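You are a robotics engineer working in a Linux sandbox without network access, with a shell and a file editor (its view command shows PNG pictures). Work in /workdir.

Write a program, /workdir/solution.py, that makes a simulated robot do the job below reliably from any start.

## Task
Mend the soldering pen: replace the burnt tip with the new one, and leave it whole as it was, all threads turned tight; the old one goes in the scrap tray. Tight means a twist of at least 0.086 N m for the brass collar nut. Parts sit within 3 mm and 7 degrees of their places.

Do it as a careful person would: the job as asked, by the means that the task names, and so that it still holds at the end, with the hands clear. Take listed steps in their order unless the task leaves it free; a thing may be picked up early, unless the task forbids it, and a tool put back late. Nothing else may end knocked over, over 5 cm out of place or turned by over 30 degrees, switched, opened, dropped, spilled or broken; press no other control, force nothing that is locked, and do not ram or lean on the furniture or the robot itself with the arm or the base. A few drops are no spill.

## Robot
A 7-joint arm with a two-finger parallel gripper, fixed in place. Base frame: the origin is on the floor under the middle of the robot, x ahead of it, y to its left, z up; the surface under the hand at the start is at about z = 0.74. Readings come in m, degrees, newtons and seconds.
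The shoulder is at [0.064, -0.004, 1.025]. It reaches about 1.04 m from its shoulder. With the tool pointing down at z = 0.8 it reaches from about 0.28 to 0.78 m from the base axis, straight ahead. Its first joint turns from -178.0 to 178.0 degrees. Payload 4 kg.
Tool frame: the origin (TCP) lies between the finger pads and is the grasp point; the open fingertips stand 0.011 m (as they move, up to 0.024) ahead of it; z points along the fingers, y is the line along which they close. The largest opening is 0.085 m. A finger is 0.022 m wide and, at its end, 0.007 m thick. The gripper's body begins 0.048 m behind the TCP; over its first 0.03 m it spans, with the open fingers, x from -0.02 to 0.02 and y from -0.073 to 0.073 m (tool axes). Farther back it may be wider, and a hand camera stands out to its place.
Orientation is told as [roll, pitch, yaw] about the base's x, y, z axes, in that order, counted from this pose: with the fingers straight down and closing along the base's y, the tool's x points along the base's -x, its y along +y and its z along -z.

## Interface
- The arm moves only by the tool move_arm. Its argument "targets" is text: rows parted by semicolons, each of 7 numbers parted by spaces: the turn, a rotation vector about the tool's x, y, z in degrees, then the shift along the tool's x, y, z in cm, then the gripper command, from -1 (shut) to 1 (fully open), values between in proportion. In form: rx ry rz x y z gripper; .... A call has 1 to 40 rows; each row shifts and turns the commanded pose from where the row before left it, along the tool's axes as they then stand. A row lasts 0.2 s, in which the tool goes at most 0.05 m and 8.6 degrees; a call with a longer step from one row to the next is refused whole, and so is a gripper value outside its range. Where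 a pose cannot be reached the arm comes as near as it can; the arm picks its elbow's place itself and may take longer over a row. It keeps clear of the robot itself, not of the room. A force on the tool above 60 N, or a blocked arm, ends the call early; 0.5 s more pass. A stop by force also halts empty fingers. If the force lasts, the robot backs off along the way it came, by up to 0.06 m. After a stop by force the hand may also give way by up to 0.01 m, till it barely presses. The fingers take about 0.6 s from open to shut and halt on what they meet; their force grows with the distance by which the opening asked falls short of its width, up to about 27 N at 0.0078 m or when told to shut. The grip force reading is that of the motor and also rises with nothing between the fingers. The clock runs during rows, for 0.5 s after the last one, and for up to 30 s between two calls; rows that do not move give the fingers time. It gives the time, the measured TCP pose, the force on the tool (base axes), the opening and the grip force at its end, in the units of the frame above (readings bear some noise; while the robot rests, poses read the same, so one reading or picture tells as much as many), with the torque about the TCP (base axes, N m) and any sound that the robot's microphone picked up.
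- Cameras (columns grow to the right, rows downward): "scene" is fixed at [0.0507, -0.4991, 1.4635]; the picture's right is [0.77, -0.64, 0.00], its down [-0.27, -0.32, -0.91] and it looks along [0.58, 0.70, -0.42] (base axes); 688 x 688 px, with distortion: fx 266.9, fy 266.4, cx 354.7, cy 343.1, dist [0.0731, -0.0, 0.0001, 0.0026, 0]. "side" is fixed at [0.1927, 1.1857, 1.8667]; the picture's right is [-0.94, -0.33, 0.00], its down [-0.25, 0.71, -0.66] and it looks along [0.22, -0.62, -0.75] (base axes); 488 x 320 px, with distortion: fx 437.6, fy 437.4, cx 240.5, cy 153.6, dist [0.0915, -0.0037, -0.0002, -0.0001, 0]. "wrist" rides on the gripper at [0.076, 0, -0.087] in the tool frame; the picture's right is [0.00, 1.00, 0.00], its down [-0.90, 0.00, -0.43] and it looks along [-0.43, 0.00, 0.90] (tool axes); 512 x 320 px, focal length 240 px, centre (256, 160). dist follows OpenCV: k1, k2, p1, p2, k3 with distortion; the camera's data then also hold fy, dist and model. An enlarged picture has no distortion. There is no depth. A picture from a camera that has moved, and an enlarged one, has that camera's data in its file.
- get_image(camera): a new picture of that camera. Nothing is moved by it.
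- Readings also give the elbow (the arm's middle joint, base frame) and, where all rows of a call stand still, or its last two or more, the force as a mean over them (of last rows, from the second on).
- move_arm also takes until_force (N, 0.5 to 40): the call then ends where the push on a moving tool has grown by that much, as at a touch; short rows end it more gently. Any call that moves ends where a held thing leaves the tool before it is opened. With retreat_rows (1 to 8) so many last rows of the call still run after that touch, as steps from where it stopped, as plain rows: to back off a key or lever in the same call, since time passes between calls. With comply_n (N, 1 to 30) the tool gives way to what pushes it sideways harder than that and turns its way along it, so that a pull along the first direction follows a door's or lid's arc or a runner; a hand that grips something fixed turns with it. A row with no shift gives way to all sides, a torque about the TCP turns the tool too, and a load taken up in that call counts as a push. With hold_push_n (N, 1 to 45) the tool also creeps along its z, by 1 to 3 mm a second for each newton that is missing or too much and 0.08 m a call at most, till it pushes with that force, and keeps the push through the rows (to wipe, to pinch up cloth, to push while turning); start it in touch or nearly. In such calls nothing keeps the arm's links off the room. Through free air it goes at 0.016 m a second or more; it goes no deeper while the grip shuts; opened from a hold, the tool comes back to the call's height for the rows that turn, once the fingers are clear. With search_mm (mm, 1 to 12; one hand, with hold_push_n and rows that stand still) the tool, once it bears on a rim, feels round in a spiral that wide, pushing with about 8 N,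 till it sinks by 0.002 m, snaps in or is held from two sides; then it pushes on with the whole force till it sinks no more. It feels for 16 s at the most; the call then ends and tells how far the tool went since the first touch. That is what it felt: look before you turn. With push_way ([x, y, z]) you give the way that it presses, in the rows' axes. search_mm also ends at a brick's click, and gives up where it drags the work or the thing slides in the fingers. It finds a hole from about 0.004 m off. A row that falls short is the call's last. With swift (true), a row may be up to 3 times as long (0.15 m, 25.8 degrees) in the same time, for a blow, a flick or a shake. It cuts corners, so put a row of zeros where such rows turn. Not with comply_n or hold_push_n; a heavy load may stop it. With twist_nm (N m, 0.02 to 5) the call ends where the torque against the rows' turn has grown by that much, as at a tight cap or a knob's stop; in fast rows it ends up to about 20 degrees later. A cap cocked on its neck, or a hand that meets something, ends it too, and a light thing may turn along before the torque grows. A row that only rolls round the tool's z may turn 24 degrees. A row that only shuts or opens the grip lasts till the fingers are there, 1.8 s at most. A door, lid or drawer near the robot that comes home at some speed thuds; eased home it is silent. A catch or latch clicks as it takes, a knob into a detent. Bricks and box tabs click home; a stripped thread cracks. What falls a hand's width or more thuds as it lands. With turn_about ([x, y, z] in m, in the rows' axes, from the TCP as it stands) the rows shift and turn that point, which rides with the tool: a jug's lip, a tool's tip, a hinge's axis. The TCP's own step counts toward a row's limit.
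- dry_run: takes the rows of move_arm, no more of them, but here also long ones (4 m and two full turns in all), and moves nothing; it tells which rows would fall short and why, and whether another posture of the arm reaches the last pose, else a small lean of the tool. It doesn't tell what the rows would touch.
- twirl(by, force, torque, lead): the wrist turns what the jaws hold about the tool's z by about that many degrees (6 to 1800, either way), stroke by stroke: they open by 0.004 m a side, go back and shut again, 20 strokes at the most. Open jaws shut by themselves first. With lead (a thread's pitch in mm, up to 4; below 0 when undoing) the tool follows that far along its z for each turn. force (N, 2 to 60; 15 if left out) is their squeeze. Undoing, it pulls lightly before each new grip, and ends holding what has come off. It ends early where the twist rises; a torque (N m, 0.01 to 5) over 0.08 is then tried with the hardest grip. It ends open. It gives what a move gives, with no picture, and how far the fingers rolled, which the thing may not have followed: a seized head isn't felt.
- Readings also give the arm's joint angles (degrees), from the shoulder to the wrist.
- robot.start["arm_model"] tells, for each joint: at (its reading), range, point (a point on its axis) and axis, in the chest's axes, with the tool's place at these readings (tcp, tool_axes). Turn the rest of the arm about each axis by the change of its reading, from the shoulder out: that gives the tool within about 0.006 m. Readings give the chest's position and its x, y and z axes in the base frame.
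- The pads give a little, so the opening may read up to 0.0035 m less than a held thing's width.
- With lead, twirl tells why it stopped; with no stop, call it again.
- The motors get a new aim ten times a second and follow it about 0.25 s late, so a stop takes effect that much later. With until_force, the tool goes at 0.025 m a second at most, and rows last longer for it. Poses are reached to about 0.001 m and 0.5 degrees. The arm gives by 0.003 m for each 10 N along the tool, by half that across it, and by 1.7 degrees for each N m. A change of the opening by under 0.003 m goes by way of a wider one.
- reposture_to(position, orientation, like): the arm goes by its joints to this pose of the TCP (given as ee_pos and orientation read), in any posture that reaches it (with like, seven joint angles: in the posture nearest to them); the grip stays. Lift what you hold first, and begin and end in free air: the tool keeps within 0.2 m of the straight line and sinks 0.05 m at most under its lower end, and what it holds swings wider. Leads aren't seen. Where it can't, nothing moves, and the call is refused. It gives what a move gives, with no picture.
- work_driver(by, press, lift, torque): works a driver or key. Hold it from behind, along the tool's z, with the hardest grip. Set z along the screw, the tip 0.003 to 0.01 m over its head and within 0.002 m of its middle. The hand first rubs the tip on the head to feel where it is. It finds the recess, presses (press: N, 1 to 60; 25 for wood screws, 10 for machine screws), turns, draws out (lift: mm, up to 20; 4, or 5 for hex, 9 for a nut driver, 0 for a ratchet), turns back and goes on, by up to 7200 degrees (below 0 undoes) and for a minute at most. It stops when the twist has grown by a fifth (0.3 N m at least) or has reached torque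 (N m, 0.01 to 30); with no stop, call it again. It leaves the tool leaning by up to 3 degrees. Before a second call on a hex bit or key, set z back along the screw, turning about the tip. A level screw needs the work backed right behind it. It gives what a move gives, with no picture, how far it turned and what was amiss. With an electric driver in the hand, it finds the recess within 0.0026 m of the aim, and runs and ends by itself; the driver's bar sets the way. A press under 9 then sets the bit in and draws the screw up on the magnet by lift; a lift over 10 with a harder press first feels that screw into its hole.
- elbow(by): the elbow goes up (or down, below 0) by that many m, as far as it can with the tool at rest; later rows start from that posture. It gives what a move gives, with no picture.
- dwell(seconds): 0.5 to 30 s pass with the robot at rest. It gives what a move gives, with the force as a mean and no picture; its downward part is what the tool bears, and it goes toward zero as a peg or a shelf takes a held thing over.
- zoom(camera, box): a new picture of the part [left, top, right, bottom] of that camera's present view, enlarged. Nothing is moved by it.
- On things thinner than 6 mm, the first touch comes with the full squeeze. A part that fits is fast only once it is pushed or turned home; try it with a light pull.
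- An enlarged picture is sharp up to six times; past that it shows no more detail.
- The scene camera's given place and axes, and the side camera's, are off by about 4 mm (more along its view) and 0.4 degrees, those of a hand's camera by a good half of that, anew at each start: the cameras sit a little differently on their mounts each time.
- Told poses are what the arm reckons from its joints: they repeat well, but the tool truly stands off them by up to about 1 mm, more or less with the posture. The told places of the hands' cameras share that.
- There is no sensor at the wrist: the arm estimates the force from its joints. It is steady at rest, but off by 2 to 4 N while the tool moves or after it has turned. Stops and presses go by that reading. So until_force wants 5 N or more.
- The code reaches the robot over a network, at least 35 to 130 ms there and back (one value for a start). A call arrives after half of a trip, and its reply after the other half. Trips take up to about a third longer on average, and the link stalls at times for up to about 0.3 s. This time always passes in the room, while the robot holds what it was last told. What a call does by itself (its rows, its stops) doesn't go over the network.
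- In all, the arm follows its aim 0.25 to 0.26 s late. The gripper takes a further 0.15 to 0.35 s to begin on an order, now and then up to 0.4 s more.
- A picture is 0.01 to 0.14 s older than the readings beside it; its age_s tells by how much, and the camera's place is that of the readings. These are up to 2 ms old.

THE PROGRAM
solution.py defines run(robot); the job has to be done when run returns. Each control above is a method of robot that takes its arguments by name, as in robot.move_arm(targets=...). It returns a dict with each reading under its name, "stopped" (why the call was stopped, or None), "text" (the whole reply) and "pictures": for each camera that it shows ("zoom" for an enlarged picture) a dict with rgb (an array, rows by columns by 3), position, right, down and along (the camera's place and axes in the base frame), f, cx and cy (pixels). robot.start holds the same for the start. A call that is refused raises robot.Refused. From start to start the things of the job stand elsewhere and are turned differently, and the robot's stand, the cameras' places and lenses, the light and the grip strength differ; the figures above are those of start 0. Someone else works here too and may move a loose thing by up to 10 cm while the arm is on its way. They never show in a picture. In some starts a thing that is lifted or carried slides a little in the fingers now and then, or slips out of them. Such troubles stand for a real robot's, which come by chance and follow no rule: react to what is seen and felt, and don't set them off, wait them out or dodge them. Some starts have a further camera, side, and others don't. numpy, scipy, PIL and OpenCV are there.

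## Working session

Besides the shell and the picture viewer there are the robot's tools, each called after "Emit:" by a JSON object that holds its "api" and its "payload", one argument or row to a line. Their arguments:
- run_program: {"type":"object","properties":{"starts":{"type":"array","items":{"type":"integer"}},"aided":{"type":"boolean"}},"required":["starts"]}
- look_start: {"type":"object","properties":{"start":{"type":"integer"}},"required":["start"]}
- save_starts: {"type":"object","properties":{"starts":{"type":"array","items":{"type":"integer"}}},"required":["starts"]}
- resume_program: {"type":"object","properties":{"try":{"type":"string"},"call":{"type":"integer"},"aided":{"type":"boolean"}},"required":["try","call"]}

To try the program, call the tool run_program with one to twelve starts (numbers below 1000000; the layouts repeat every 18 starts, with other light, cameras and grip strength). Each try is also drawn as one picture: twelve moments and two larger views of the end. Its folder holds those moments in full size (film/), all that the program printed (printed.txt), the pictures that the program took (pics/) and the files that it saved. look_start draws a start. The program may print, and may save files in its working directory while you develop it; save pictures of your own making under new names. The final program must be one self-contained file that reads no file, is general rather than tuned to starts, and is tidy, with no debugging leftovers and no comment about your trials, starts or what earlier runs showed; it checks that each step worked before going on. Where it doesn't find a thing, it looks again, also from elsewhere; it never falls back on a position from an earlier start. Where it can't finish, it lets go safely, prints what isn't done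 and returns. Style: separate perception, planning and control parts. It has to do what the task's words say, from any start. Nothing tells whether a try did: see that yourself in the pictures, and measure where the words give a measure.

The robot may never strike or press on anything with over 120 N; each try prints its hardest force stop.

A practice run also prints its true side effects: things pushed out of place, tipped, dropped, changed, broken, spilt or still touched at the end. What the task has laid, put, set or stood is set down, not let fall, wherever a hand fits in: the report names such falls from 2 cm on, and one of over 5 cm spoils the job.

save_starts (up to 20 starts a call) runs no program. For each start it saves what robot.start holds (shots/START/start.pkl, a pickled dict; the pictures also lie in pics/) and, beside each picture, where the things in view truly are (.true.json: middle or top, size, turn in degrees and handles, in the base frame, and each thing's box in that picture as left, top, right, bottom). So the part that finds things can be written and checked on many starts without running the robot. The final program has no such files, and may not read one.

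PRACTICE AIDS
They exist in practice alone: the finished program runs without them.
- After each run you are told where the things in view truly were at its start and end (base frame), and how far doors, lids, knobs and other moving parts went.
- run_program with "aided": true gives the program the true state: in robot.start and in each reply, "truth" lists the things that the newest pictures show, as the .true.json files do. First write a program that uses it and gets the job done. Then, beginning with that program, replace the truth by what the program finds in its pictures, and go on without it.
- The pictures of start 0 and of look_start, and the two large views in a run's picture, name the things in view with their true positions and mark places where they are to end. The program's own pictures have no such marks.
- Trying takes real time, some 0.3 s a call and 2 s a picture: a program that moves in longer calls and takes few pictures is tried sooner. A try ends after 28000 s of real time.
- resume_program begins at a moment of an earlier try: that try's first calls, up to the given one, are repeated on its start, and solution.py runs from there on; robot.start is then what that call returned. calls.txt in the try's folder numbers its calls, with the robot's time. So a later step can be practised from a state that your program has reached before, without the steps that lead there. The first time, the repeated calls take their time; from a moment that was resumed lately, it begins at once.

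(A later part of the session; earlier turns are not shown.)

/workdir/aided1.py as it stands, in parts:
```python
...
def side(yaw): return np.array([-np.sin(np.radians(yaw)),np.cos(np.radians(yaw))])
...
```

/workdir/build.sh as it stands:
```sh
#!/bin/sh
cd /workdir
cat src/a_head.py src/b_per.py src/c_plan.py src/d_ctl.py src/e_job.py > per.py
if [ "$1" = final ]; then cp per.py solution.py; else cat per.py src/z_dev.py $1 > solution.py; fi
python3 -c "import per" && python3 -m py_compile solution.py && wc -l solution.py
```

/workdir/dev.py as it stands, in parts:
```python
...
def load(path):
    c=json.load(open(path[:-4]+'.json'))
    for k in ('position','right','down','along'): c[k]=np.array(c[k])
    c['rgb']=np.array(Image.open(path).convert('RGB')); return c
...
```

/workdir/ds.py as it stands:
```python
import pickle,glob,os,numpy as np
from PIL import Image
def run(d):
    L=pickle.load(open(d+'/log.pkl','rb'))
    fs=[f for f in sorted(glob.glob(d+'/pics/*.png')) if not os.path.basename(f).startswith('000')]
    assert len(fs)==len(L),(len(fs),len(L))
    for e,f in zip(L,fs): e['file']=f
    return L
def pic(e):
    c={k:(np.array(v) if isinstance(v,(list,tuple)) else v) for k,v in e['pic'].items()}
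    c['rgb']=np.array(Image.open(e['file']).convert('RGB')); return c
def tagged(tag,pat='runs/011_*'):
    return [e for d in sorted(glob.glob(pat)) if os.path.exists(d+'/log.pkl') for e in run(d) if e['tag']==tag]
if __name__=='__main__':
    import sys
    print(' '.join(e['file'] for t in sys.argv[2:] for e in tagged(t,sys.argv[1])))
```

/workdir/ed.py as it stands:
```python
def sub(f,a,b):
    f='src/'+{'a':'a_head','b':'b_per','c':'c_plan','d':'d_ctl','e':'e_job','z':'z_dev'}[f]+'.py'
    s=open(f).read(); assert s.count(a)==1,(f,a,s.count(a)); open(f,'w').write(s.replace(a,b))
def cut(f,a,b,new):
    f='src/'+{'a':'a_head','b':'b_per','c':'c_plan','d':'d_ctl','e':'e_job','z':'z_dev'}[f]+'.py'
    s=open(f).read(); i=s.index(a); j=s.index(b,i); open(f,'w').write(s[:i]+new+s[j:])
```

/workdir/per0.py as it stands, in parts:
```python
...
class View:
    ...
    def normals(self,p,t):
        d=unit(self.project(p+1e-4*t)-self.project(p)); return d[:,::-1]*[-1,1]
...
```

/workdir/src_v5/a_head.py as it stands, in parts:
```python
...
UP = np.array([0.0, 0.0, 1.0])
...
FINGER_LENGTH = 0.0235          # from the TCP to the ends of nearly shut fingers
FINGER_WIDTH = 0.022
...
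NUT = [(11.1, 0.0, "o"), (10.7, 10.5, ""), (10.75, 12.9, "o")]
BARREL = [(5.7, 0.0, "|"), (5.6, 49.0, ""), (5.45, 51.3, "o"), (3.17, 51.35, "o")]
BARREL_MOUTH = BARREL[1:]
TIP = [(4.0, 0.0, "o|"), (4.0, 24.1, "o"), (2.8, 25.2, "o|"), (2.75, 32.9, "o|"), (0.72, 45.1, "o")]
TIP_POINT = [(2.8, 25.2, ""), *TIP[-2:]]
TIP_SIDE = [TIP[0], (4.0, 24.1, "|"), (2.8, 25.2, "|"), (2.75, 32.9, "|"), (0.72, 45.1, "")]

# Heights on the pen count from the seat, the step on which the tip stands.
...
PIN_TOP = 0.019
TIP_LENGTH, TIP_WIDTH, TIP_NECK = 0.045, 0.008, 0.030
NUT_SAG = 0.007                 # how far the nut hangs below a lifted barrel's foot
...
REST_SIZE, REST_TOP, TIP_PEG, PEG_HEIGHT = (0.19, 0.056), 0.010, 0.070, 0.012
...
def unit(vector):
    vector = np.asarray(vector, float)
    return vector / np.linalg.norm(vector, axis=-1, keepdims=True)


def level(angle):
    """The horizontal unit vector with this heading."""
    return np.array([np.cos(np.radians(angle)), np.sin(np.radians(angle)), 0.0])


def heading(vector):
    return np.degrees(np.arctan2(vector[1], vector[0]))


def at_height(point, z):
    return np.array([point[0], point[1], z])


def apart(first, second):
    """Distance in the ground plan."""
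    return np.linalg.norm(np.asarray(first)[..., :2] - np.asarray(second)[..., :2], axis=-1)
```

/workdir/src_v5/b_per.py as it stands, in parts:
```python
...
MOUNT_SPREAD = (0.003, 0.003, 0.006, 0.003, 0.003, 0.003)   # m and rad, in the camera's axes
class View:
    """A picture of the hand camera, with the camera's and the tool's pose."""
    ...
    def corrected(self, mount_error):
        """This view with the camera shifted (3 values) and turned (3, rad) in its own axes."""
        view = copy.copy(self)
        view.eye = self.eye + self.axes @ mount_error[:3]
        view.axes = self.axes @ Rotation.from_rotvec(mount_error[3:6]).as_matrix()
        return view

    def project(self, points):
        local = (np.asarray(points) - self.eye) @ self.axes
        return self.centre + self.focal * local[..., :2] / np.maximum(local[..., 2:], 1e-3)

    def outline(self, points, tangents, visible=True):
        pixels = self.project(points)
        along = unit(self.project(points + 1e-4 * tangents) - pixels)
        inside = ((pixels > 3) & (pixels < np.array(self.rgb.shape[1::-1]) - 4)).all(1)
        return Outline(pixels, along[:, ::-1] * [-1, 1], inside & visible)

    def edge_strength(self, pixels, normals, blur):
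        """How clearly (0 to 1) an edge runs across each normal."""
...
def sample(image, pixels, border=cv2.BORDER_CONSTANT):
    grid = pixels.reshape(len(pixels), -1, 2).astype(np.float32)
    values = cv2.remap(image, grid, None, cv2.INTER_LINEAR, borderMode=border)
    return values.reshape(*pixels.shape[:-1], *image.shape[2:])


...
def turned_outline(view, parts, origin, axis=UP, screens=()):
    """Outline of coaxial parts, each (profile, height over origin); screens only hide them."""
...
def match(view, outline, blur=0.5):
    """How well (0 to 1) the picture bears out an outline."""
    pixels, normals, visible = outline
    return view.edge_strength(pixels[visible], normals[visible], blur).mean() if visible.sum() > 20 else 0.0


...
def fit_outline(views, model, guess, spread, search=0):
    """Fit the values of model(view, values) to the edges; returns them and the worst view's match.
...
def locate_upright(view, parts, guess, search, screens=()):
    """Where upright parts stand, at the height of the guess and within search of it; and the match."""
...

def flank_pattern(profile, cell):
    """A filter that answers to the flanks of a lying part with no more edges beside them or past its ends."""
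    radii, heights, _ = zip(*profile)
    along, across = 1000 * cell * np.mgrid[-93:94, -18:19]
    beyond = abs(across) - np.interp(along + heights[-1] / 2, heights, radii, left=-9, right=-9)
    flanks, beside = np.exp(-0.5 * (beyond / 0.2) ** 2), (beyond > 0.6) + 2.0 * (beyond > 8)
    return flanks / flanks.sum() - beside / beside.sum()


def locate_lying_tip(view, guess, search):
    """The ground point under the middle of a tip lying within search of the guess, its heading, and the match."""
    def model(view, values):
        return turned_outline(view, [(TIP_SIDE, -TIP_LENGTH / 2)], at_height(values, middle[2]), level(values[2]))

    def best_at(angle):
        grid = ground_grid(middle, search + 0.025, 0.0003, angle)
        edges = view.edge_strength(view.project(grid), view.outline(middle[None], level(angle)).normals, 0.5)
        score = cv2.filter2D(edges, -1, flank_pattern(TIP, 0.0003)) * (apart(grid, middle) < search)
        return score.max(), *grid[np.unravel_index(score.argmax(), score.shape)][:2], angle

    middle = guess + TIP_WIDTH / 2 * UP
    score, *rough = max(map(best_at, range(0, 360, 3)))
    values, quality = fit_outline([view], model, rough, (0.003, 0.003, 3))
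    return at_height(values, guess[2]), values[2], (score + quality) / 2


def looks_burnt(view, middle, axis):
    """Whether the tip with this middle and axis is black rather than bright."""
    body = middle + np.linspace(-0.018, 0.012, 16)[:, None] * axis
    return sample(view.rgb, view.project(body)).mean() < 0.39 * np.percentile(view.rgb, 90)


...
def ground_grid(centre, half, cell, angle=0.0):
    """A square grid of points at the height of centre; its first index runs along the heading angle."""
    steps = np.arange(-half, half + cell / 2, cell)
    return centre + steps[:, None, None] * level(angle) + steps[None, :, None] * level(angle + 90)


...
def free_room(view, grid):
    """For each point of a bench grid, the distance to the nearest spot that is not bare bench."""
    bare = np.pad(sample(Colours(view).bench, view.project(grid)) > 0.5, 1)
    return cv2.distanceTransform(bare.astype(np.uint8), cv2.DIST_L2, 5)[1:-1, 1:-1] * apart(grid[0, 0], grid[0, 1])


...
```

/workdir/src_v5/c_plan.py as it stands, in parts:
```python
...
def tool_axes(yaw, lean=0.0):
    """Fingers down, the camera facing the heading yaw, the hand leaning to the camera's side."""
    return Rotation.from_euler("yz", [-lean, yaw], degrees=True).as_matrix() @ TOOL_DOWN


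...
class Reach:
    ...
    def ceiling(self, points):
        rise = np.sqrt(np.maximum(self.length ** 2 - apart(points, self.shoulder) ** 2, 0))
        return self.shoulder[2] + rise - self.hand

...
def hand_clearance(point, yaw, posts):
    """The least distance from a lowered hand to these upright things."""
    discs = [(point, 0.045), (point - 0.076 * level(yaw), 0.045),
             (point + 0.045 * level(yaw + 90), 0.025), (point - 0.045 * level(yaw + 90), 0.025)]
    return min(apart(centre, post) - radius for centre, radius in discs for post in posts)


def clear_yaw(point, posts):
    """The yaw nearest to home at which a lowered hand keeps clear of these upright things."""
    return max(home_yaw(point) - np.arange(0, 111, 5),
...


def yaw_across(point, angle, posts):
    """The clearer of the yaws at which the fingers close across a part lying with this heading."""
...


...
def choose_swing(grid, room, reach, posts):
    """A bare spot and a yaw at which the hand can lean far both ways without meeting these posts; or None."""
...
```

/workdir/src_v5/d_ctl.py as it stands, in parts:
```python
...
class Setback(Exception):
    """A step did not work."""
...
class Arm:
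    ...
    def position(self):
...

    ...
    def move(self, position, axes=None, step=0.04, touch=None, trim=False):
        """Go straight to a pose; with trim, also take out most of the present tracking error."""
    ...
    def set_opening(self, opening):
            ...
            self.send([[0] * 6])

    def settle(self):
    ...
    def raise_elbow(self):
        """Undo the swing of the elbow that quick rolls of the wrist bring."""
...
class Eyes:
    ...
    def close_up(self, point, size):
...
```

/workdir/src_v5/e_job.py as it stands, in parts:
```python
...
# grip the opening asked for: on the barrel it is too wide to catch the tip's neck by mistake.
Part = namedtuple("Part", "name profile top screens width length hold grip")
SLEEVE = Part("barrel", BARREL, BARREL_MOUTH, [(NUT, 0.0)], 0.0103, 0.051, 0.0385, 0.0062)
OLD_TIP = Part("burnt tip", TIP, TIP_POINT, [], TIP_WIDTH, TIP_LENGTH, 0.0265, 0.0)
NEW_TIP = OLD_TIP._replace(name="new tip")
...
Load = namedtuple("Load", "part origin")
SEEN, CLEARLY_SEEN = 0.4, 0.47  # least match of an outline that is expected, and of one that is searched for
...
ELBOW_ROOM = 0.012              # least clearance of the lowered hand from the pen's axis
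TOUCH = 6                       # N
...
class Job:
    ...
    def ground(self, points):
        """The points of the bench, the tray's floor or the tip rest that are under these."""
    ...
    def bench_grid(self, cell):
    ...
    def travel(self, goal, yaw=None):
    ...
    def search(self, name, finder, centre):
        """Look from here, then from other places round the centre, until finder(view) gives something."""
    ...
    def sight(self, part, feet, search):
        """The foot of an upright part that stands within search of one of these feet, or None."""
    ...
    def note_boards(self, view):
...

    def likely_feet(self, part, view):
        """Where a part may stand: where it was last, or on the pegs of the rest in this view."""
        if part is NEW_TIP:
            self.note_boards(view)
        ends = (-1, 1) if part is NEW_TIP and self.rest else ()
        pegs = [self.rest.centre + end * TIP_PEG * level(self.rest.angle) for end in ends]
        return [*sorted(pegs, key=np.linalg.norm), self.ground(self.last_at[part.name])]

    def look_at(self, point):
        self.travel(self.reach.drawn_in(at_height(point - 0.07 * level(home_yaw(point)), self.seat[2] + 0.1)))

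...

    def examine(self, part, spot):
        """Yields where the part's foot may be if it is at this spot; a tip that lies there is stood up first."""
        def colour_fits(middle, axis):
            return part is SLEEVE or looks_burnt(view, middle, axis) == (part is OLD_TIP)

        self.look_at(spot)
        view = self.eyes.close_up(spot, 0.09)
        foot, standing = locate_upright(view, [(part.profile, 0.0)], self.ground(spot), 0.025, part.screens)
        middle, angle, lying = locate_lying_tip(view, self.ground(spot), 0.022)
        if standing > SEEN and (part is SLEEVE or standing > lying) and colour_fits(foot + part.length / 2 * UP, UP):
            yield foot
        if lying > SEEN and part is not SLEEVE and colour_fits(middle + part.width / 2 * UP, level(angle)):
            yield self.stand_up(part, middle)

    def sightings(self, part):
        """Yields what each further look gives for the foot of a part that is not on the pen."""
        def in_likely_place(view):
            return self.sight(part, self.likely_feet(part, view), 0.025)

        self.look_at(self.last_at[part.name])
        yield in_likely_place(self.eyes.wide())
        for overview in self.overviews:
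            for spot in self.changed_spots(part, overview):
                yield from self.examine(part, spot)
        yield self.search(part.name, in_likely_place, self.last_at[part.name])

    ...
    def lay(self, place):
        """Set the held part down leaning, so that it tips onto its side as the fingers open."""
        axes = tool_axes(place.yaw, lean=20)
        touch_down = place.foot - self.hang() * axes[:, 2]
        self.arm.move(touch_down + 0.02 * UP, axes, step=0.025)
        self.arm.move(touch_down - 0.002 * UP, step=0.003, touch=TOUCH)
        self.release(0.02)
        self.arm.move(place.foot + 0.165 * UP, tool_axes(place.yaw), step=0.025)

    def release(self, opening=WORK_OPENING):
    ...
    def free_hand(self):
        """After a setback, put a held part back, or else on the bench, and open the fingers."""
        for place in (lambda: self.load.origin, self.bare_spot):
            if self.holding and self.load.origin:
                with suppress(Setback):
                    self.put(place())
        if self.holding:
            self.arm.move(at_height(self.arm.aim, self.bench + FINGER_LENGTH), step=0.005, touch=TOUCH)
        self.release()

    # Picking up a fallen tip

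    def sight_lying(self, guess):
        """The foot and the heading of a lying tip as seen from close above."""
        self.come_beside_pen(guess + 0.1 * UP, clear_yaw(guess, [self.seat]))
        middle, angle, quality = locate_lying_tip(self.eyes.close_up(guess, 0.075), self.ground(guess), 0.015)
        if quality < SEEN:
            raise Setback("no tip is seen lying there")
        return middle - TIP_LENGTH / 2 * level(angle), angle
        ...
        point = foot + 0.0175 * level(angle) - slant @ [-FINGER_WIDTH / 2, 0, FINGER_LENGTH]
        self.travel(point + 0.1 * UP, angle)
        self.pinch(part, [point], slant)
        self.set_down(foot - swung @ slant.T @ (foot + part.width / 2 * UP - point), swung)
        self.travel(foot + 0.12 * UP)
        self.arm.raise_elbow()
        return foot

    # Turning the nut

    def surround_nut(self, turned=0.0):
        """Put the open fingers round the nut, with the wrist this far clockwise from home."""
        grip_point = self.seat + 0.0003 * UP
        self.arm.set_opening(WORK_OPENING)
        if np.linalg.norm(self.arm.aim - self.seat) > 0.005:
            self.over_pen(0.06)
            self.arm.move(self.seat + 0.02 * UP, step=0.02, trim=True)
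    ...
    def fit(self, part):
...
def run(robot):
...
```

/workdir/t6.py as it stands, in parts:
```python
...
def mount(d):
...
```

View /tmp/a.png

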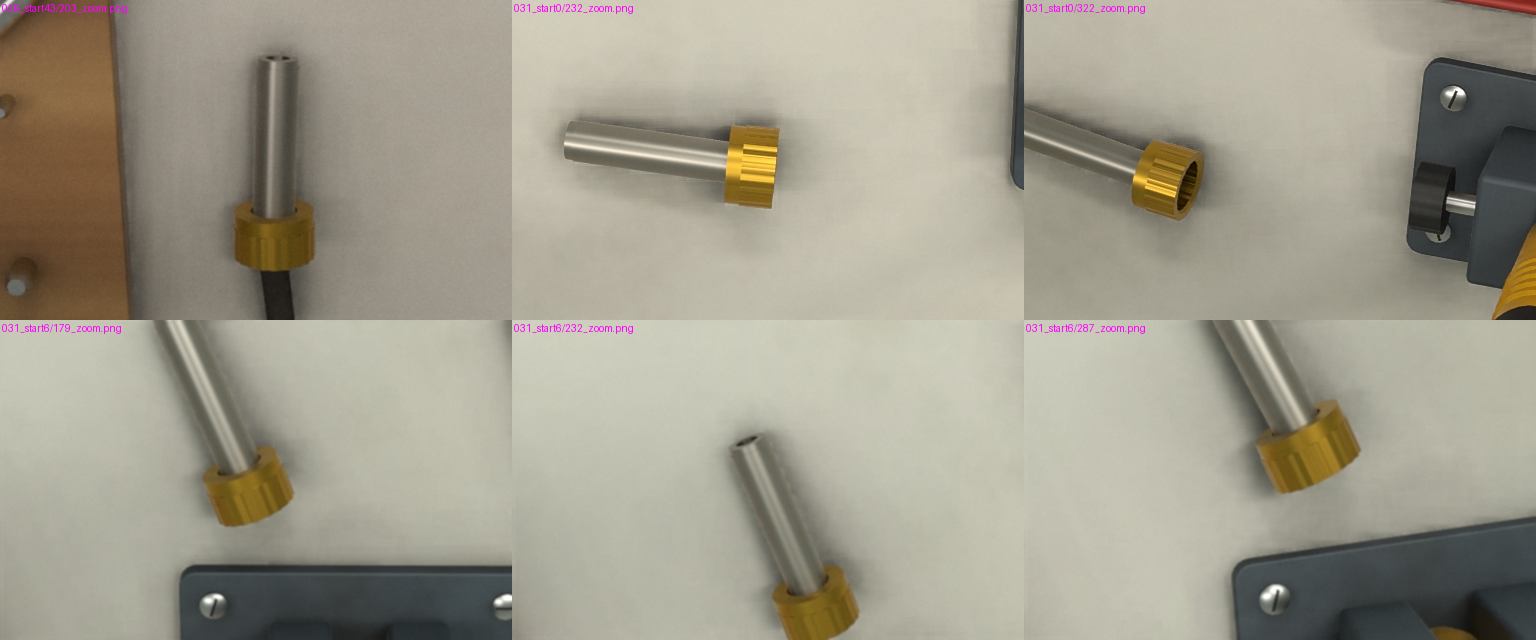

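```bash
cd /workdir && cat > e2.py <<'E'
from ed import sub, cut
sub('a','''TIP_SIDE = [TIP[0], (4.0, 24.1, "|"), (2.8, 25.2, "|"), (2.75, 32.9, "|"), (0.72, 45.1, "")]
''','''
# The loose parts lying on their sides; the barrel, with the nut round its foot, dips toward its mouth.
Side = namedtuple("Side", "profile length foot_radius dip")
TIP_SIDE = Side([TIP[0], (4.0, 24.1, "|"), (2.8, 25.2, "|"), (2.75, 32.9, "|"), (0.72, 45.1, "")], 0.045, 0.004, 0.0)
BARREL_SIDE = Side([(11.1, 0.0, "o|"), NUT[-1], (5.7, 13.0, "|"), (5.55, 58.0, "o")], 0.058, 0.011, 5.5)
''')
cut('b','def flank_pattern','def looks_burnt','''def flank_pattern(profile, cell):
    """A filter that answers to the flanks of a lying part with no more edges beside them or past its ends."""
    radii, heights, _ = zip(*profile)
    rows, columns = (round(half / 1000 / cell) for half in (heights[-1] / 2 + 5.4, radii[0] + 1.4))
    along, across = 1000 * cell * np.mgrid[-rows:rows + 1, -columns:columns + 1]
    beyond = abs(across) - np.interp(along + heights[-1] / 2, heights, radii, left=-9, right=-9)
    flanks, beside = np.exp(-0.5 * (beyond / 0.2) ** 2), (beyond > 0.6) + 2.0 * (beyond > 8)
    return flanks / flanks.sum() - beside / beside.sum()


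def locate_lying(view, side, guess, search):
    """The ground point under the middle of a part lying within search of the guess, its heading, and the match."""
    def model(view, values):
        axis = unit(level(values[2]) - slope * UP)
        return turned_outline(view, [(side.profile, -side.length / 2)], at_height(values, middle[2]), axis)

    def best_at(angle):
        grid = ground_grid(middle, search + 0.55 * side.length, 0.0003, angle)
        edges = view.edge_strength(view.project(grid), view.outline(middle[None], level(angle)).normals, 0.5)
        score = cv2.filter2D(edges, -1, flank_pattern(side.profile, 0.0003)) * (apart(grid, middle) < search)
        return score.max(), *grid[np.unravel_index(score.argmax(), score.shape)][:2], angle

    slope = np.radians(side.dip)
    middle = guess + (side.foot_radius - slope * side.length / 2) * UP
    score, *rough = max(map(best_at, range(0, 360, 3)))
    values, quality = fit_outline([view], model, rough, (0.003, 0.003, 3))
    return at_height(values, guess[2]), values[2], (score + quality) / 2


''')
sub('e','''Part = namedtuple("Part", "name profile top screens width length hold grip")
SLEEVE = Part("barrel", BARREL, BARREL_MOUTH, [(NUT, 0.0)], 0.0103, 0.051, 0.0385, 0.0062)
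OLD_TIP = Part("burnt tip", TIP, TIP_POINT, [], TIP_WIDTH, TIP_LENGTH, 0.0265, 0.0)''',
'''Part = namedtuple("Part", "name profile top side screens width length hold grip")
SLEEVE = Part("barrel", BARREL, BARREL_MOUTH, BARREL_SIDE, [(NUT, 0.0)], 0.0103, 0.051, 0.0385, 0.0062)
OLD_TIP = Part("burnt tip", TIP, TIP_POINT, TIP_SIDE, [], 0.008, TIP_LENGTH, 0.0265, 0.0)''')
sub('a','TIP_LENGTH, TIP_WIDTH, TIP_NECK = 0.045, 0.008, 0.030','TIP_LENGTH, TIP_NECK = 0.045, 0.030')
cut('e','    def likely_feet','    def look_at','''    def likely_feet(self, part):
        """Where a part may stand: on the pegs of the rest if it is the new tip, or where it was last."""
        ends = (-1, 1) if part is NEW_TIP and self.rest else ()
        pegs = [self.rest.centre + end * TIP_PEG * level(self.rest.angle) for end in ends]
        return [*sorted(pegs, key=np.linalg.norm), self.ground(self.last_at[part.name])]

''')
sub('e','''            return self.sight(part, self.likely_feet(part, view), 0.025)
''','''            self.note_boards(view)
            return self.sight(part, self.likely_feet(part), 0.025)
''')
cut('e','    def examine','    def sightings','''    def examine(self, part, spot):
        """Yields where the part's foot may be if it is at this spot; if it lies there, it is stood up first."""
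        def colour_fits(middle, axis):
            return part is SLEEVE or looks_burnt(view, middle, axis) == (part is OLD_TIP)

        self.look_at(spot)
        view = self.eyes.close_up(spot, 2 * part.side.length)
        foot, standing = locate_upright(view, [(part.profile, 0.0)], self.ground(spot), 0.025, part.screens)
        middle, angle, lying = locate_lying(view, part.side, self.ground(spot), part.side.length / 2)
        if standing > max(SEEN, lying) and colour_fits(foot + part.length / 2 * UP, UP):
            yield foot
        if lying > SEEN and colour_fits(middle + part.width / 2 * UP, level(angle)):
            yield self.stand_up(part, middle)

''')
sub('e','''        self.arm.move(touch_down - 0.002 * UP, step=0.003, touch=TOUCH)
''','''        self.arm.move(touch_down - 0.002 * UP, step=0.003, touch=TOUCH)
        self.arm.move(self.arm.position + 0.0005 * UP)
''')
cut('e','    # Picking up a fallen tip','    # Turning the nut','''    # Picking up a fallen part

    def sight_lying(self, part, guess):
        """The ground point under the top of a lying part, and its heading, as seen from close above."""
        self.come_beside_pen(guess + 0.1 * UP, clear_yaw(guess, [self.seat]))
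        view = self.eyes.close_up(guess, part.side.length + 0.03)
        middle, angle, quality = locate_lying(view, part.side, self.ground(guess), 0.015)
        if quality < SEEN:
            raise Setback(f"the {part.name} is not seen lying there")
        return middle + part.side.length / 2 * level(angle), angle

    def come_beside_pen(self, point, yaw):
        if hand_clearance(point, yaw, [self.seat]) < ELBOW_ROOM:
            raise Setback("the pen leaves the hand no room there")
        self.travel(point, yaw)

    def pinch(self, part, points, axes):
        """Grip a lying part with the finger ends, from the first of these points that the TCP gets down to."""
        self.arm.set_opening(part.width + 0.01)
        for point in points:
            self.arm.move(point + 0.03 * UP, axes, step=0.02)
            self.arm.settle()
            self.arm.move(point, step=0.004, touch=TOUCH, trim=True)
            if self.arm.position[2] < point[2] + 0.002:
                self.arm.set_opening(part.grip)
                break
        if not part.grip + 0.003 < self.arm.width < part.width + 0.0015:
            raise Setback(f"the fingers missed the lying {part.name}")
        self.load = Load(part, None)
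        self.arm.move(self.arm.aim + 0.03 * UP, step=0.005)

    def set_down(self, point, axes):
        """Lower a pinched part until it touches, which is due with the TCP at this point, and leave it there."""
        self.arm.move(point + 0.02 * UP, axes, step=0.015)
        self.arm.settle()
        self.arm.move(point - 0.002 * UP, step=0.003, touch=TOUCH, trim=True)
        self.release()
        self.arm.move(point + 0.08 * UP, step=0.02)

    def stand_up(self, part, guess):
        """Stand a lying part on a bare spot; returns its foot, or None if that does not work.

        The part is laid where the hand has room, gripped again at a slant and swung upright.
        """
        def room_in(view):
            grid = self.bench_grid(0.005)
            others = [self.likely_feet(other)[0] for other in (SLEEVE, NEW_TIP) if other is not part]
            return choose_swing(grid, free_room(view, grid), self.reach, [self.seat, *others])

        try:
            self.travel(self.overviews[0].tcp)
            spot, swing_yaw = self.search(f"room to stand the {part.name} up", room_in, self.seat)
            self.shift_lying(part, *self.sight_lying(part, guess), spot, swing_yaw)
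            return self.swing_upright(part, *self.sight_lying(part, spot + 0.004 * level(swing_yaw)))
        except Setback as setback:
            print(f"Setback while trying to stand the {part.name} up: {setback}.")
            self.free_hand()
            return None

    def shift_lying(self, part, top, angle, spot, new_angle):
        point = top - 0.03 * level(angle) + FINGER_LENGTH * UP
        yaw = yaw_across(point, angle, [self.seat])
        self.come_beside_pen(point + 0.05 * UP, yaw)
        self.pinch(part, [point + shift * level(angle) for shift in (0, -0.017, 0.011)], tool_axes(yaw))
        yaw = new_angle + 180 * round((yaw - angle) / 180)
        self.travel(spot + (FINGER_LENGTH + 0.03) * UP, yaw)
        self.set_down(spot + FINGER_LENGTH * UP, tool_axes(yaw))

    def swing_upright(self, part, top, angle):
        slant, swung = tool_axes(angle, lean=-55), tool_axes(angle, lean=35 + part.side.dip)
        foot = top - part.side.length * level(angle)
        point = top - 0.0275 * level(angle) - slant @ [-FINGER_WIDTH / 2, 0, FINGER_LENGTH]
        self.travel(point + 0.1 * UP, angle)
        self.pinch(part, [point], slant)
        self.set_down(foot - swung @ slant.T @ (foot + part.side.foot_radius * UP - point), swung)
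        self.travel(foot + 0.12 * UP)
        self.arm.raise_elbow()
        return foot

''')
sub('z','locate_lying_tip','locate_lying')
E
python3 e2.py && ./build.sh && cat > t25.py <<'E'
from t6 import *
import time
for pat in ('runs/02[6-9]*','runs/03[01]*','runs/040_start1207'):
  for d in sorted(glob.glob(pat)):
    if not os.path.exists(d+'/log.pkl'): continue
    try: L=ds.run(d)
    except Exception: continue
    me,seat=mount(d); seen=set()
    for e in L:
      for nm,side in(('bar',BARREL_SIDE),('new',TIP_SIDE)):
        b=e['T'].get(nm)
        if b and b[2]>30 and 'zoom' in e['file'] and (nm=='bar' or d[5:8] in('040','031')):
            v=View(ds.pic(e)).corrected(me); px=v.project(np.array(b[0]))
            k=(nm,tuple(np.round(px/20)))
            if 100<px[0]<410 and 70<px[1]<250 and k not in seen:
                seen.add(k); t=time.time()
                g=at_height(np.array(b[0])+[0.008,-0.01,0],0.74 if nm=='bar' else b[0][2]-0.004)
                m,a,q=locate_lying(v,side,g,side.length/2)
                ta=heading(np.array(b[0])-e['T']['nut'][0])%360 if nm=='bar' else 0
                other=locate_lying(v,TIP_SIDE if nm=='bar' else BARREL_SIDE,g,0.025)[2]
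                print(d,e['n'],nm,np.round(1000*(m+(0.0032 if nm=='bar' else 0)*level(a)-b[0])[:2],1),round(a),round(ta),round(q,2),'other',round(other,2),'upright',round(locate_upright(v,[(BARREL,0.)],g,0.025,[(NUT,0.)])[1],2),round(time.time()-t,1))
E
python3 t25.py
```

```text
1410 solution.py
runs/026_start43 172 bar [-1.   0.6] 182 183 0.39 other 0.65 upright 0.45 7.6
runs/026_start43 176 bar [-2.9  0.6] 182 183 0.58 other 0.61 upright 0.53 6.3
runs/026_start43 180 bar [-2.3  0.6] 181 183 0.52 other 0.62 upright 0.3 6.0
runs/031_start0 142 bar [-2.7  2.1] 262 261 0.59 other 0.63 upright 0.15 6.3
runs/031_start0 145 bar [-2.9  2.2] 262 261 0.58 other 0.62 upright 0.21 6.4
runs/031_start0 151 bar [-2.8  1.8] 262 261 0.6 other 0.64 upright 0.16 6.2
runs/031_start0 200 bar [-3.2  2.2] 262 261 0.57 other 0.63 upright 0.22 6.4
runs/031_start1 258 new [ 0.5 -1. ] 202 0 0.67 other 0.3 upright 0.37 5.3
runs/031_start1 264 new [ 0.3 -1.1] 202 0 0.66 other 0.29 upright 0.37 5.0
runs/031_start1 269 new [-0.4  0.1] 201 0 0.75 other 0.25 upright 0.15 5.4
runs/031_start1 278 new [ 0.5 -1.1] 202 0 0.66 other 0.29 upright 0.32 5.1
runs/031_start1 293 new [0.1 0.3] 201 0 0.71 other 0.28 upright 0.32 5.2
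runs/031_start1 301 new [ 0.3 -1.2] 202 0 0.68 other 0.3 upright 0.42 4.8
runs/031_start1 325 new [0.1 0.5] 202 0 0.8 other 0.31 upright 0.33 4.8
runs/031_start1 333 new [0.3 0.2] 201 0 0.75 other 0.28 upright 0.37 4.9
runs/031_start1 355 new [ 0.3 -0.7] 202 0 0.66 other 0.29 upright 0.39 4.9
runs/031_start1 369 new [ 0.6 -1.2] 202 0 0.67 other 0.28 upright 0.29 5.1
runs/031_start6 142 bar [ 2.6 -2.5] 204 203 0.43 other 0.61 upright 0.28 6.1
runs/031_start6 151 bar [ 1.2 -3.2] 202 203 0.45 other 0.54 upright 0.29 6.1
runs/031_start6 194 bar [ 2.6 -2.5] 204 203 0.44 other 0.63 upright 0.29 6.1
runs/040_start1207 187 new [-0.5 -0.7] 243 0 0.76 other 0.21 upright 0.18 4.8
runs/040_start1207 191 new [-0.6 -0.7] 243 0 0.76 other 0.25 upright 0.17 5.3
runs/040_start1207 197 new [-0.4 -0.6] 243 0 0.73 other 0.23 upright 0.22 5.3
runs/040_start1207 219 new [-0.7 -0.8] 150 0 0.67 other 0.22 upright 0.12 5.4
```

```bash
cd /workdir && cat > t26.py <<'E'
from t6 import *
ims=[]
for d,n in (('026_start43',176),('031_start0',151),('031_start6',142),('031_start6',151)):
    d='runs/'+d; me,seat=mount(d); e=[e for e in ds.run(d) if e['n']==n][0]; v=View(ds.pic(e)).corrected(me)
    b=np.array(e['T']['bar'][0]); side=BARREL_SIDE
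    m,a,q=locate_lying(v,side,at_height(b+[0.008,-0.01,0],0.74),0.029)
    ta=heading(b-e['T']['nut'][0]); im=cv2.resize(v.rgb.astype('uint8'),None,fx=1.5,fy=1.5)
    for mm,aa,c in((m,a,(255,0,0)),(b-0.0032*level(ta),ta,(0,255,0))):
        o=turned_outline(v,[(side.profile,-side.length/2)],at_height(mm,0.7482),unit(level(aa)-0.096*UP))
        for p in o.pixels[o.visible]: cv2.circle(im,tuple(np.round(p*1.5+.25).astype(int).tolist()),1,c,-1)
        print(d,n,np.round(1000*(m+0.0032*level(a)-b)[:2],1),round(q,2),match(v,o))
    ims.append(im)
cv2.imwrite('/tmp/a.png',np.vstack([np.hstack(ims[:2]),np.hstack(ims[2:])])[...,::-1])
E
python3 t26.py
```

```text
runs/026_start43 176 [-2.9  0.6] 0.58 0.6197087349469417
runs/026_start43 176 [-2.9  0.6] 0.58 0.33129169072236664
runs/031_start0 151 [-2.8  1.8] 0.6 0.5565538938465697
runs/031_start0 151 [-2.8  1.8] 0.6 0.3018186200438104
runs/031_start6 142 [ 2.6 -2.5] 0.43 0.3737287448983592
runs/031_start6 142 [ 2.6 -2.5] 0.43 0.6671734406540064
runs/031_start6 151 [ 1.2 -3.2] 0.45 0.4395008991854502
runs/031_start6 151 [ 1.2 -3.2] 0.45 0.5997119011324074
```

View /tmp/a.png

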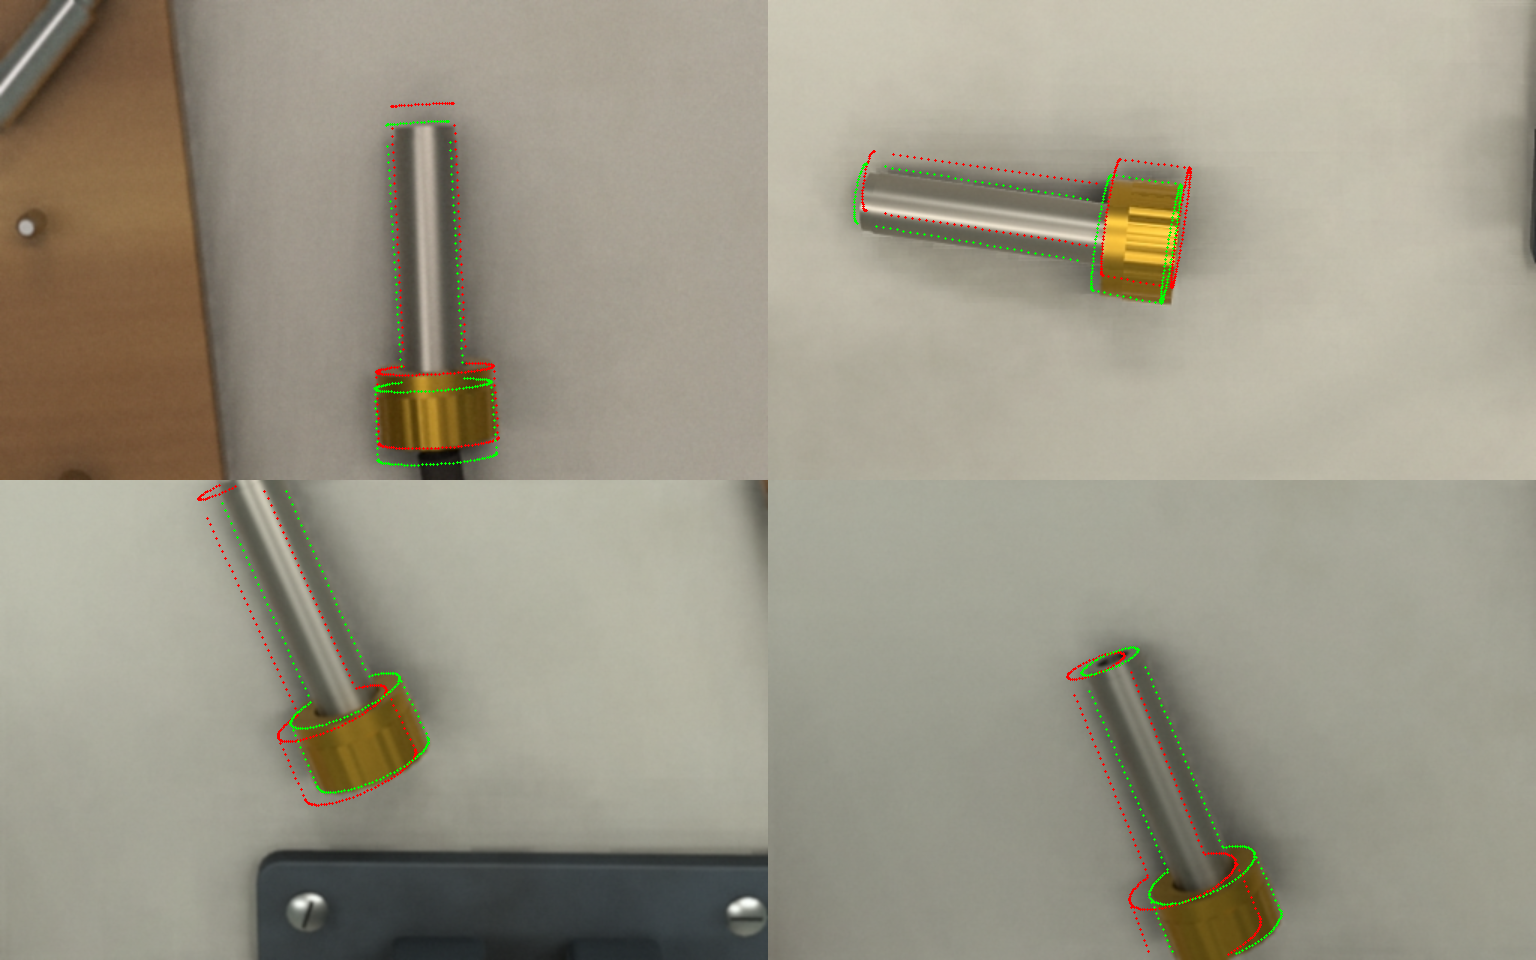

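```bash
cd /workdir && cat > t27.py <<'E'
from t6 import *
import time
C=[]
for pat in ('runs/02[6-9]*','runs/03[01]*','runs/040_start1207'):
  for d in sorted(glob.glob(pat)):
    if not os.path.exists(d+'/log.pkl'): continue
    try: L=ds.run(d)
    except Exception: continue
    me,seat=mount(d); seen=set()
    if me is None: continue
    for e in L:
      for nm,side in(('bar',BARREL_SIDE),('new',TIP_SIDE),('old',TIP_SIDE)):
        b=e['T'].get(nm)
        if b and 85<b[2]<100 and 'zoom' in e['file']:
            v=View(ds.pic(e)).corrected(me); px=v.project(np.array(b[0]))
            k=(nm,tuple(np.round(px/20))) if nm=='bar' else (nm,tuple(np.round(b[0],2)),round(v.tcp[2],1))
            if 130<px[0]<380 and 90<px[1]<230 and k not in seen:
                seen.add(k); C.append((d,e,nm,side,me))
pickle.dump([(d,e,nm,me) for d,e,nm,side,me in C],open('/tmp/C.pkl','wb'))
import collections; print(collections.Counter(c[2] for c in C))
E
python3 t27.py; cat > t28.py <<'E'
from t6 import *
C=pickle.load(open('/tmp/C.pkl','rb'))
def pattern(profile, cell, k):
    radii, heights, _ = zip(*profile)
    rows, columns = (round(half / 1000 / cell) for half in (heights[-1] / 2 + 5.4, radii[0]*1.35))
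    along, across = 1000 * cell * np.mgrid[-rows:rows + 1, -columns:columns + 1]
    beyond = abs(across) - np.interp(along + heights[-1] / 2, heights, radii, left=-9, right=-9)
    flanks, beside = np.exp(-0.5 * (beyond / 0.2) ** 2), (beyond > 0.6) + 2.0 * (abs(along) > heights[-1] / 2)
    return flanks / flanks.sum() - beside / beside.sum()
def es(self, pixels, normals, blur, sat):
        self.edge_strength(pixels[:1,:1],normals,blur)
        gx, gy = (sample(gradient, pixels) for gradient in self.gradients[blur])
        nx, ny = np.float32(normals[0])
        across = np.linalg.norm(gx * nx + gy * ny, axis=-1)
        along = np.linalg.norm(gx * ny - gy * nx, axis=-1)
        return [np.tanh(np.maximum(across - 1.5 * along, 0) / s) for s in sat]
SAT=(0.25,0.5,1.0)
def loc(view, side, guess, search):
    def model(view, values):
        axis = unit(level(values[2]) - slope * UP)
        return turned_outline(view, [(side.profile, -side.length / 2)], at_height(values, middle[2]), axis)
    slope = np.radians(side.dip); P=pattern(side.profile, 0.0003,0)
    middle = guess + (side.foot_radius - slope * side.length / 2) * UP
    B=[[] for s in SAT]
    for angle in range(0,180,3):
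        grid = ground_grid(middle, search + 0.55 * side.length, 0.0003, angle); ok=apart(grid, middle) < search
        for b,edges in zip(B,es(view,view.project(grid), view.outline(middle[None], level(angle)).normals, 0.5,SAT)):
          for t,p in((0,P),(180,P[::-1])):
            score = cv2.filter2D(edges, -1, p) * ok
            b.append((score.max(), *grid[np.unravel_index(score.argmax(), score.shape)][:2], angle+t))
    out=[]
    for b in B:
        score, *rough = max(b)
        values, quality = fit_outline([view], model, rough, (0.003, 0.003, 3))
        out.append((at_height(values, guess[2]), values[2], score , quality))
    return out
cnt={}
for d,e,nm,me in C:
    cnt[nm]=cnt.get(nm,0)+1
    if nm=='new' and cnt[nm]%4: continue
    side=BARREL_SIDE if nm=='bar' else TIP_SIDE; b=e['T'][nm]; v=View(ds.pic(e)).corrected(me)
    g=at_height(np.array(b[0])+[0.008,-0.01,0],0.74 if nm=='bar' else b[0][2]-0.004)
    print(d[5:],e['n'],nm,*[f"| {1000*apart(m+(0.0032 if nm=='bar' else 0)*level(a),b[0]):4.1f} {a:3.0f} {s:.2f} {q:.2f}" for m,a,s,q in loc(v,side,g,side.length/2)])
E
python3 t28.py
```

```text
Counter({'new': 83, 'old': 16, 'bar': 8})
026_start43 172 bar |  1.2 182 0.48 0.32 |  1.1 182 0.36 0.32 |  8.0   1 0.24 0.24
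026_start43 176 bar |  3.0 182 0.55 0.62 |  3.0 182 0.43 0.62 |  3.9 180 0.28 0.29
026_start43 180 bar |  2.4 181 0.52 0.54 |  2.4 181 0.46 0.54 |  2.5 180 0.33 0.55
026_start43 192 new |  0.6 134 0.56 0.60 |  0.6 134 0.42 0.60 |  3.0 136 0.32 0.51
026_start45 188 new |  1.2 243 0.60 0.57 |  1.2 243 0.49 0.57 |  1.2 243 0.38 0.57
026_start47 187 new |  1.3 180 0.61 0.65 |  1.3 182 0.45 0.61 |  3.0 183 0.35 0.50
026_start49 187 new |  1.8 121 0.57 0.66 |  1.8 121 0.46 0.66 |  0.9 300 0.32 0.44
026_start54 188 new |  2.3 294 0.49 0.44 |  3.3 297 0.41 0.44 |  3.6 295 0.34 0.44
028_start42 134 new |  2.8 322 0.58 0.61 |  4.4 141 0.46 0.54 |  4.4 141 0.35 0.54
028_start42 227 new |  1.9 123 0.62 0.78 |  1.9 123 0.52 0.78 |  1.9 123 0.36 0.78
028_start49 55 new |  0.6 177 0.67 0.76 |  0.6 177 0.55 0.75 |  0.6 177 0.37 0.75
029_start45 70 new |  0.8 173 0.70 0.81 |  0.8 173 0.55 0.81 |  0.8 173 0.34 0.81
029_start45 218 new |  2.1 318 0.55 0.51 |  3.4 318 0.44 0.44 |  3.5 318 0.35 0.46
029_start49 70 new |  0.1 176 0.60 0.72 |  0.1 176 0.49 0.70 |  0.1 176 0.34 0.70
029_start55 66 new |  3.7 231 0.61 0.62 |  3.7 231 0.48 0.62 |  3.7 231 0.33 0.62
030_start43 71 new |  2.1 195 0.48 0.62 |  0.6 194 0.31 0.73 |  3.2 193 0.18 0.49
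030_start47 66 new |  1.2 201 0.59 0.77 |  1.2 201 0.45 0.77 |  1.2 201 0.27 0.77
030_start48 71 new |  2.0 198 0.61 0.85 |  2.0 198 0.48 0.85 |  2.0 198 0.29 0.85
030_start49 144 new |  1.0 324 0.59 0.59 |  1.0 324 0.50 0.59 |  1.6 147 0.40 0.53
030_start50 70 new |  0.4 206 0.63 0.79 |  0.4 207 0.55 0.78 |  0.4 207 0.40 0.78
030_start55 66 new |  1.4 192 0.60 0.85 |  1.4 192 0.52 0.85 |  1.4 192 0.36 0.85
030_start55 147 new |  0.7 160 0.58 0.75 |  0.7 160 0.47 0.75 |  2.6 153 0.33 0.48
031_start0 142 bar |  3.4 262 0.63 0.56 |  3.4 262 0.53 0.56 |  3.5 262 0.42 0.56
031_start0 145 bar |  3.7 262 0.61 0.55 |  3.7 262 0.51 0.55 |  3.8 263 0.40 0.55
031_start0 151 bar |  3.3 262 0.65 0.56 |  3.3 262 0.55 0.56 |  3.3 262 0.43 0.56
031_start0 200 bar |  3.9 262 0.61 0.54 |  3.9 262 0.50 0.55 |  3.9 262 0.40 0.55
031_start1 301 new |  1.3 202 0.57 0.79 |  1.3 202 0.43 0.79 |  1.3 202 0.26 0.79
031_start11 200 old |  0.4  10 0.79 0.92 |  0.4  10 0.81 0.92 |  0.4  10 0.73 0.92
031_start11 205 old |  0.9  10 0.76 0.89 |  0.9  10 0.76 0.89 |  0.9  10 0.67 0.89
031_start11 235 old |  0.3  10 0.81 0.92 |  0.3  10 0.82 0.92 |  0.3  10 0.74 0.92
031_start2 176 old |  1.5 260 0.70 0.97 |  1.4 260 0.69 0.98 |  1.4 260 0.61 0.98
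031_start2 181 old |  1.4 260 0.71 0.90 |  1.4 260 0.70 0.90 |  1.4 260 0.61 0.90
031_start2 200 old |  1.5 306 0.79 0.82 |  1.5 306 0.81 0.82 |  1.5 306 0.75 0.82
031_start2 314 old | 14.9  78 0.40 0.64 | 30.6  88 0.41 0.67 | 30.6  88 0.35 0.67
031_start3 205 old |  0.7 180 0.80 1.00 |  0.7 180 0.84 1.00 |  0.7 180 0.82 1.00
031_start3 210 old |  0.5 180 0.70 0.96 |  0.5 180 0.69 0.96 |  0.5 180 0.63 0.96
031_start3 227 old |  0.7 266 0.78 0.88 |  0.7 266 0.79 0.88 |  0.7 266 0.73 0.88
031_start3 324 old | 25.5  79 0.45 0.60 | 25.8  79 0.46 0.61 | 27.9  79 0.38 0.63
031_start3 329 old | 16.5 265 0.40 0.58 | 16.5 265 0.38 0.58 | 34.3  75 0.38 0.67
031_start5 256 old |  2.5  85 0.51 0.70 |  2.3  85 0.50 0.70 |  2.4  84 0.43 0.72
031_start6 151 bar |  3.4 202 0.47 0.44 |  3.4 202 0.34 0.43 |  3.4 202 0.20 0.43
031_start7 246 old | 20.2  77 0.50 0.66 | 20.2  78 0.45 0.67 | 20.2  78 0.37 0.67
031_start8 222 old | 17.1  89 0.38 0.63 | 16.7  89 0.34 0.63 | 17.6  91 0.27 0.66
040_start1207 312 old | 17.7  97 0.44 0.63 | 17.7  97 0.42 0.63 | 17.7  96 0.37 0.66
```

```bash
cd /workdir && python3 - <<'E'
s=open('t28.py').read()
s=s.replace("SAT=(0.25,0.5,1.0)","SAT=(0.25,)")
s=s.replace("""        out.append((at_height(values, guess[2]), values[2], score , quality))
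""","""        out.append((at_height(values, guess[2]), values[2], score , quality))
        values, quality = fit_outline([view], model, rough, (0.003, 0.003, 3), 0.004*view.focal/np.linalg.norm(view.eye-middle))
        out.append((at_height(values, guess[2]), values[2], score , quality))
        values, quality = max((fit_outline([view], model, rough+s*side.foot_radius*level(rough[2]+90), (0.003, 0.003, 3)) for s in (-0.3,0,0.3)),key=lambda f:f[1])
        out.append((at_height(values, guess[2]), values[2], score , quality))
""").replace("if nm=='new' and cnt[nm]%4: continue","if nm=='old' or nm=='new' and cnt[nm]%4: continue")
open('t29.py','w').write(s)
E
python3 t29.py
```

```text
026_start43 172 bar |  1.2 182 0.48 0.32 |  3.1 182 0.48 0.63 |  1.2 182 0.48 0.32
026_start43 176 bar |  3.0 182 0.55 0.62 |  3.0 182 0.55 0.62 |  3.0 182 0.55 0.62
026_start43 180 bar |  2.4 181 0.52 0.54 |  3.1 181 0.52 0.62 |  2.4 181 0.52 0.54
026_start43 192 new |  0.6 134 0.56 0.60 |  0.5 135 0.56 0.58 |  0.6 134 0.56 0.60
026_start45 188 new |  1.2 243 0.60 0.57 |  2.5 242 0.60 0.59 |  0.9 242 0.60 0.60
026_start47 187 new |  1.3 180 0.61 0.65 |  1.3 180 0.61 0.65 |  1.3 180 0.61 0.65
026_start49 187 new |  1.8 121 0.57 0.66 |  1.8 121 0.57 0.66 |  1.8 121 0.57 0.66
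026_start54 188 new |  2.3 294 0.49 0.44 |  3.7 295 0.49 0.43 |  2.3 294 0.49 0.44
028_start42 134 new |  2.8 322 0.58 0.61 |  2.8 322 0.58 0.61 |  2.5 323 0.58 0.65
028_start42 227 new |  1.9 123 0.62 0.78 |  1.9 123 0.62 0.78 |  1.9 123 0.62 0.78
028_start49 55 new |  0.6 177 0.67 0.76 |  0.6 177 0.67 0.76 |  0.6 177 0.67 0.76
029_start45 70 new |  0.8 173 0.70 0.81 |  0.8 173 0.70 0.80 |  0.8 173 0.70 0.81
029_start45 218 new |  2.1 318 0.55 0.51 |  2.6 318 0.55 0.57 |  1.7 319 0.55 0.53
029_start49 70 new |  0.1 176 0.60 0.72 |  0.2 176 0.60 0.75 |  0.1 176 0.60 0.72
029_start55 66 new |  3.7 231 0.61 0.62 |  3.7 231 0.61 0.62 |  3.7 231 0.61 0.62
030_start43 71 new |  2.1 195 0.48 0.62 |  2.1 195 0.48 0.62 |  0.6 194 0.48 0.73
030_start47 66 new |  1.2 201 0.59 0.77 |  1.2 201 0.59 0.77 |  1.2 201 0.59 0.77
030_start48 71 new |  2.0 198 0.61 0.85 |  2.0 198 0.61 0.85 |  2.0 198 0.61 0.85
030_start49 144 new |  1.0 324 0.59 0.59 |  0.6 323 0.59 0.66 |  1.0 324 0.59 0.59
030_start50 70 new |  0.4 206 0.63 0.79 |  0.4 206 0.63 0.79 |  0.4 206 0.63 0.79
030_start55 66 new |  1.4 192 0.60 0.85 |  1.4 192 0.60 0.85 |  1.4 192 0.60 0.85
030_start55 147 new |  0.7 160 0.58 0.75 |  0.7 160 0.58 0.74 |  0.7 160 0.58 0.75
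031_start0 142 bar |  3.4 262 0.63 0.56 |  1.7 262 0.63 0.72 |  1.7 262 0.63 0.72
031_start0 145 bar |  3.7 262 0.61 0.55 |  1.8 262 0.61 0.67 |  1.8 262 0.61 0.67
031_start0 151 bar |  3.3 262 0.65 0.56 |  1.5 262 0.65 0.73 |  1.4 262 0.65 0.74
031_start0 200 bar |  3.9 262 0.61 0.54 |  1.7 262 0.61 0.68 |  1.7 262 0.61 0.68
031_start1 301 new |  1.3 202 0.57 0.79 |  0.7 201 0.57 0.68 |  1.3 202 0.57 0.79
031_start6 151 bar |  3.4 202 0.47 0.44 |  0.5 202 0.47 0.59 |  0.5 202 0.47 0.59
```

```bash
cd /workdir && cat > e3.py <<'E'
from ed import sub, cut
sub('b','radii[0] + 1.4))','1.35 * radii[0]))')
sub('b','2.0 * (beyond > 8)','2.0 * (abs(along) > heights[-1] / 2)')
sub('b','''    values, quality = fit_outline([view], model, rough, (0.003, 0.003, 3))
''','''    guesses = [rough + share * side.foot_radius * level(rough[2] + 90) for share in (-0.3, 0, 0.3)]
    values, quality = best_fit(fit_outline([view], model, values, (0.003, 0.003, 3)) for values in guesses)
''')
sub('b','''def whole_pen(''','''def best_fit(fits):
    return max(fits, key=lambda fit: fit[1])


def whole_pen(''')
sub('b','''    return max((fit_outline([view], model, guess, MOUNT_SPREAD, search=44) for guess in guesses),
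               key=lambda fit: fit[1])''','''    return best_fit(fit_outline([view], model, guess, MOUNT_SPREAD, search=44) for guess in guesses)''')
sub('e','max(fits, key=lambda fit: fit[1])','best_fit(fits)')
sub('e','foot = top - part.side.length * level(angle)','foot = top - part.length * level(angle)')
sub('e','self.arm.set_opening(part.width + 0.01)','self.arm.set_opening(2.25 * part.width)')
E
python3 e3.py && cat > x_upb.py <<'E'

_bring=Job.bring; _S={'n':0}
def bring(job,place):
    arm=job.arm
    if job.load.part is SLEEVE:
        _S['n']+=1
        if _S['n'] in (1,2):
            rng=_S['rng']
            grid=ground_grid(at_height(job.seat,job.bench),0.17,0.003); room=free_room(job.overviews[0],grid)
            ok=(room>0.03)&(apart(grid,job.seat)>0.1)&(job.reach.ceiling(grid)>1.02)&(apart(grid,job.reach.shoulder)>0.36)
            if _S['n']==1: job.travel(at_height(place.foot,rng.uniform(0.85,1.0)),place.yaw)
            else: arm.move(at_height(arm.aim,rng.uniform(0.85,1.0)),step=0.02)
            arm.move(arm.aim,Rotation.from_rotvec(12*level(rng.uniform(0,360)),degrees=True).as_matrix()@arm.aim_axes)
            o=arm.opening; arm.set_opening(0.018); arm.settle(); arm.settle(); arm.set_opening(o)
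            print('INJECTED',arm.position,arm.robot.n,arm.robot.T['bar'],arm.robot.T['nut'])
    _bring(job,place)
Job.bring=bring
_run0=_run
def _run(robot):
    _S['rng']=np.random.default_rng(int(abs(robot.start['ee_pos'][0])*1e4))
    _run0(robot)
ATTEMPTS=4
E
./build.sh x_upb.py
```

```text
1436 solution.py
```

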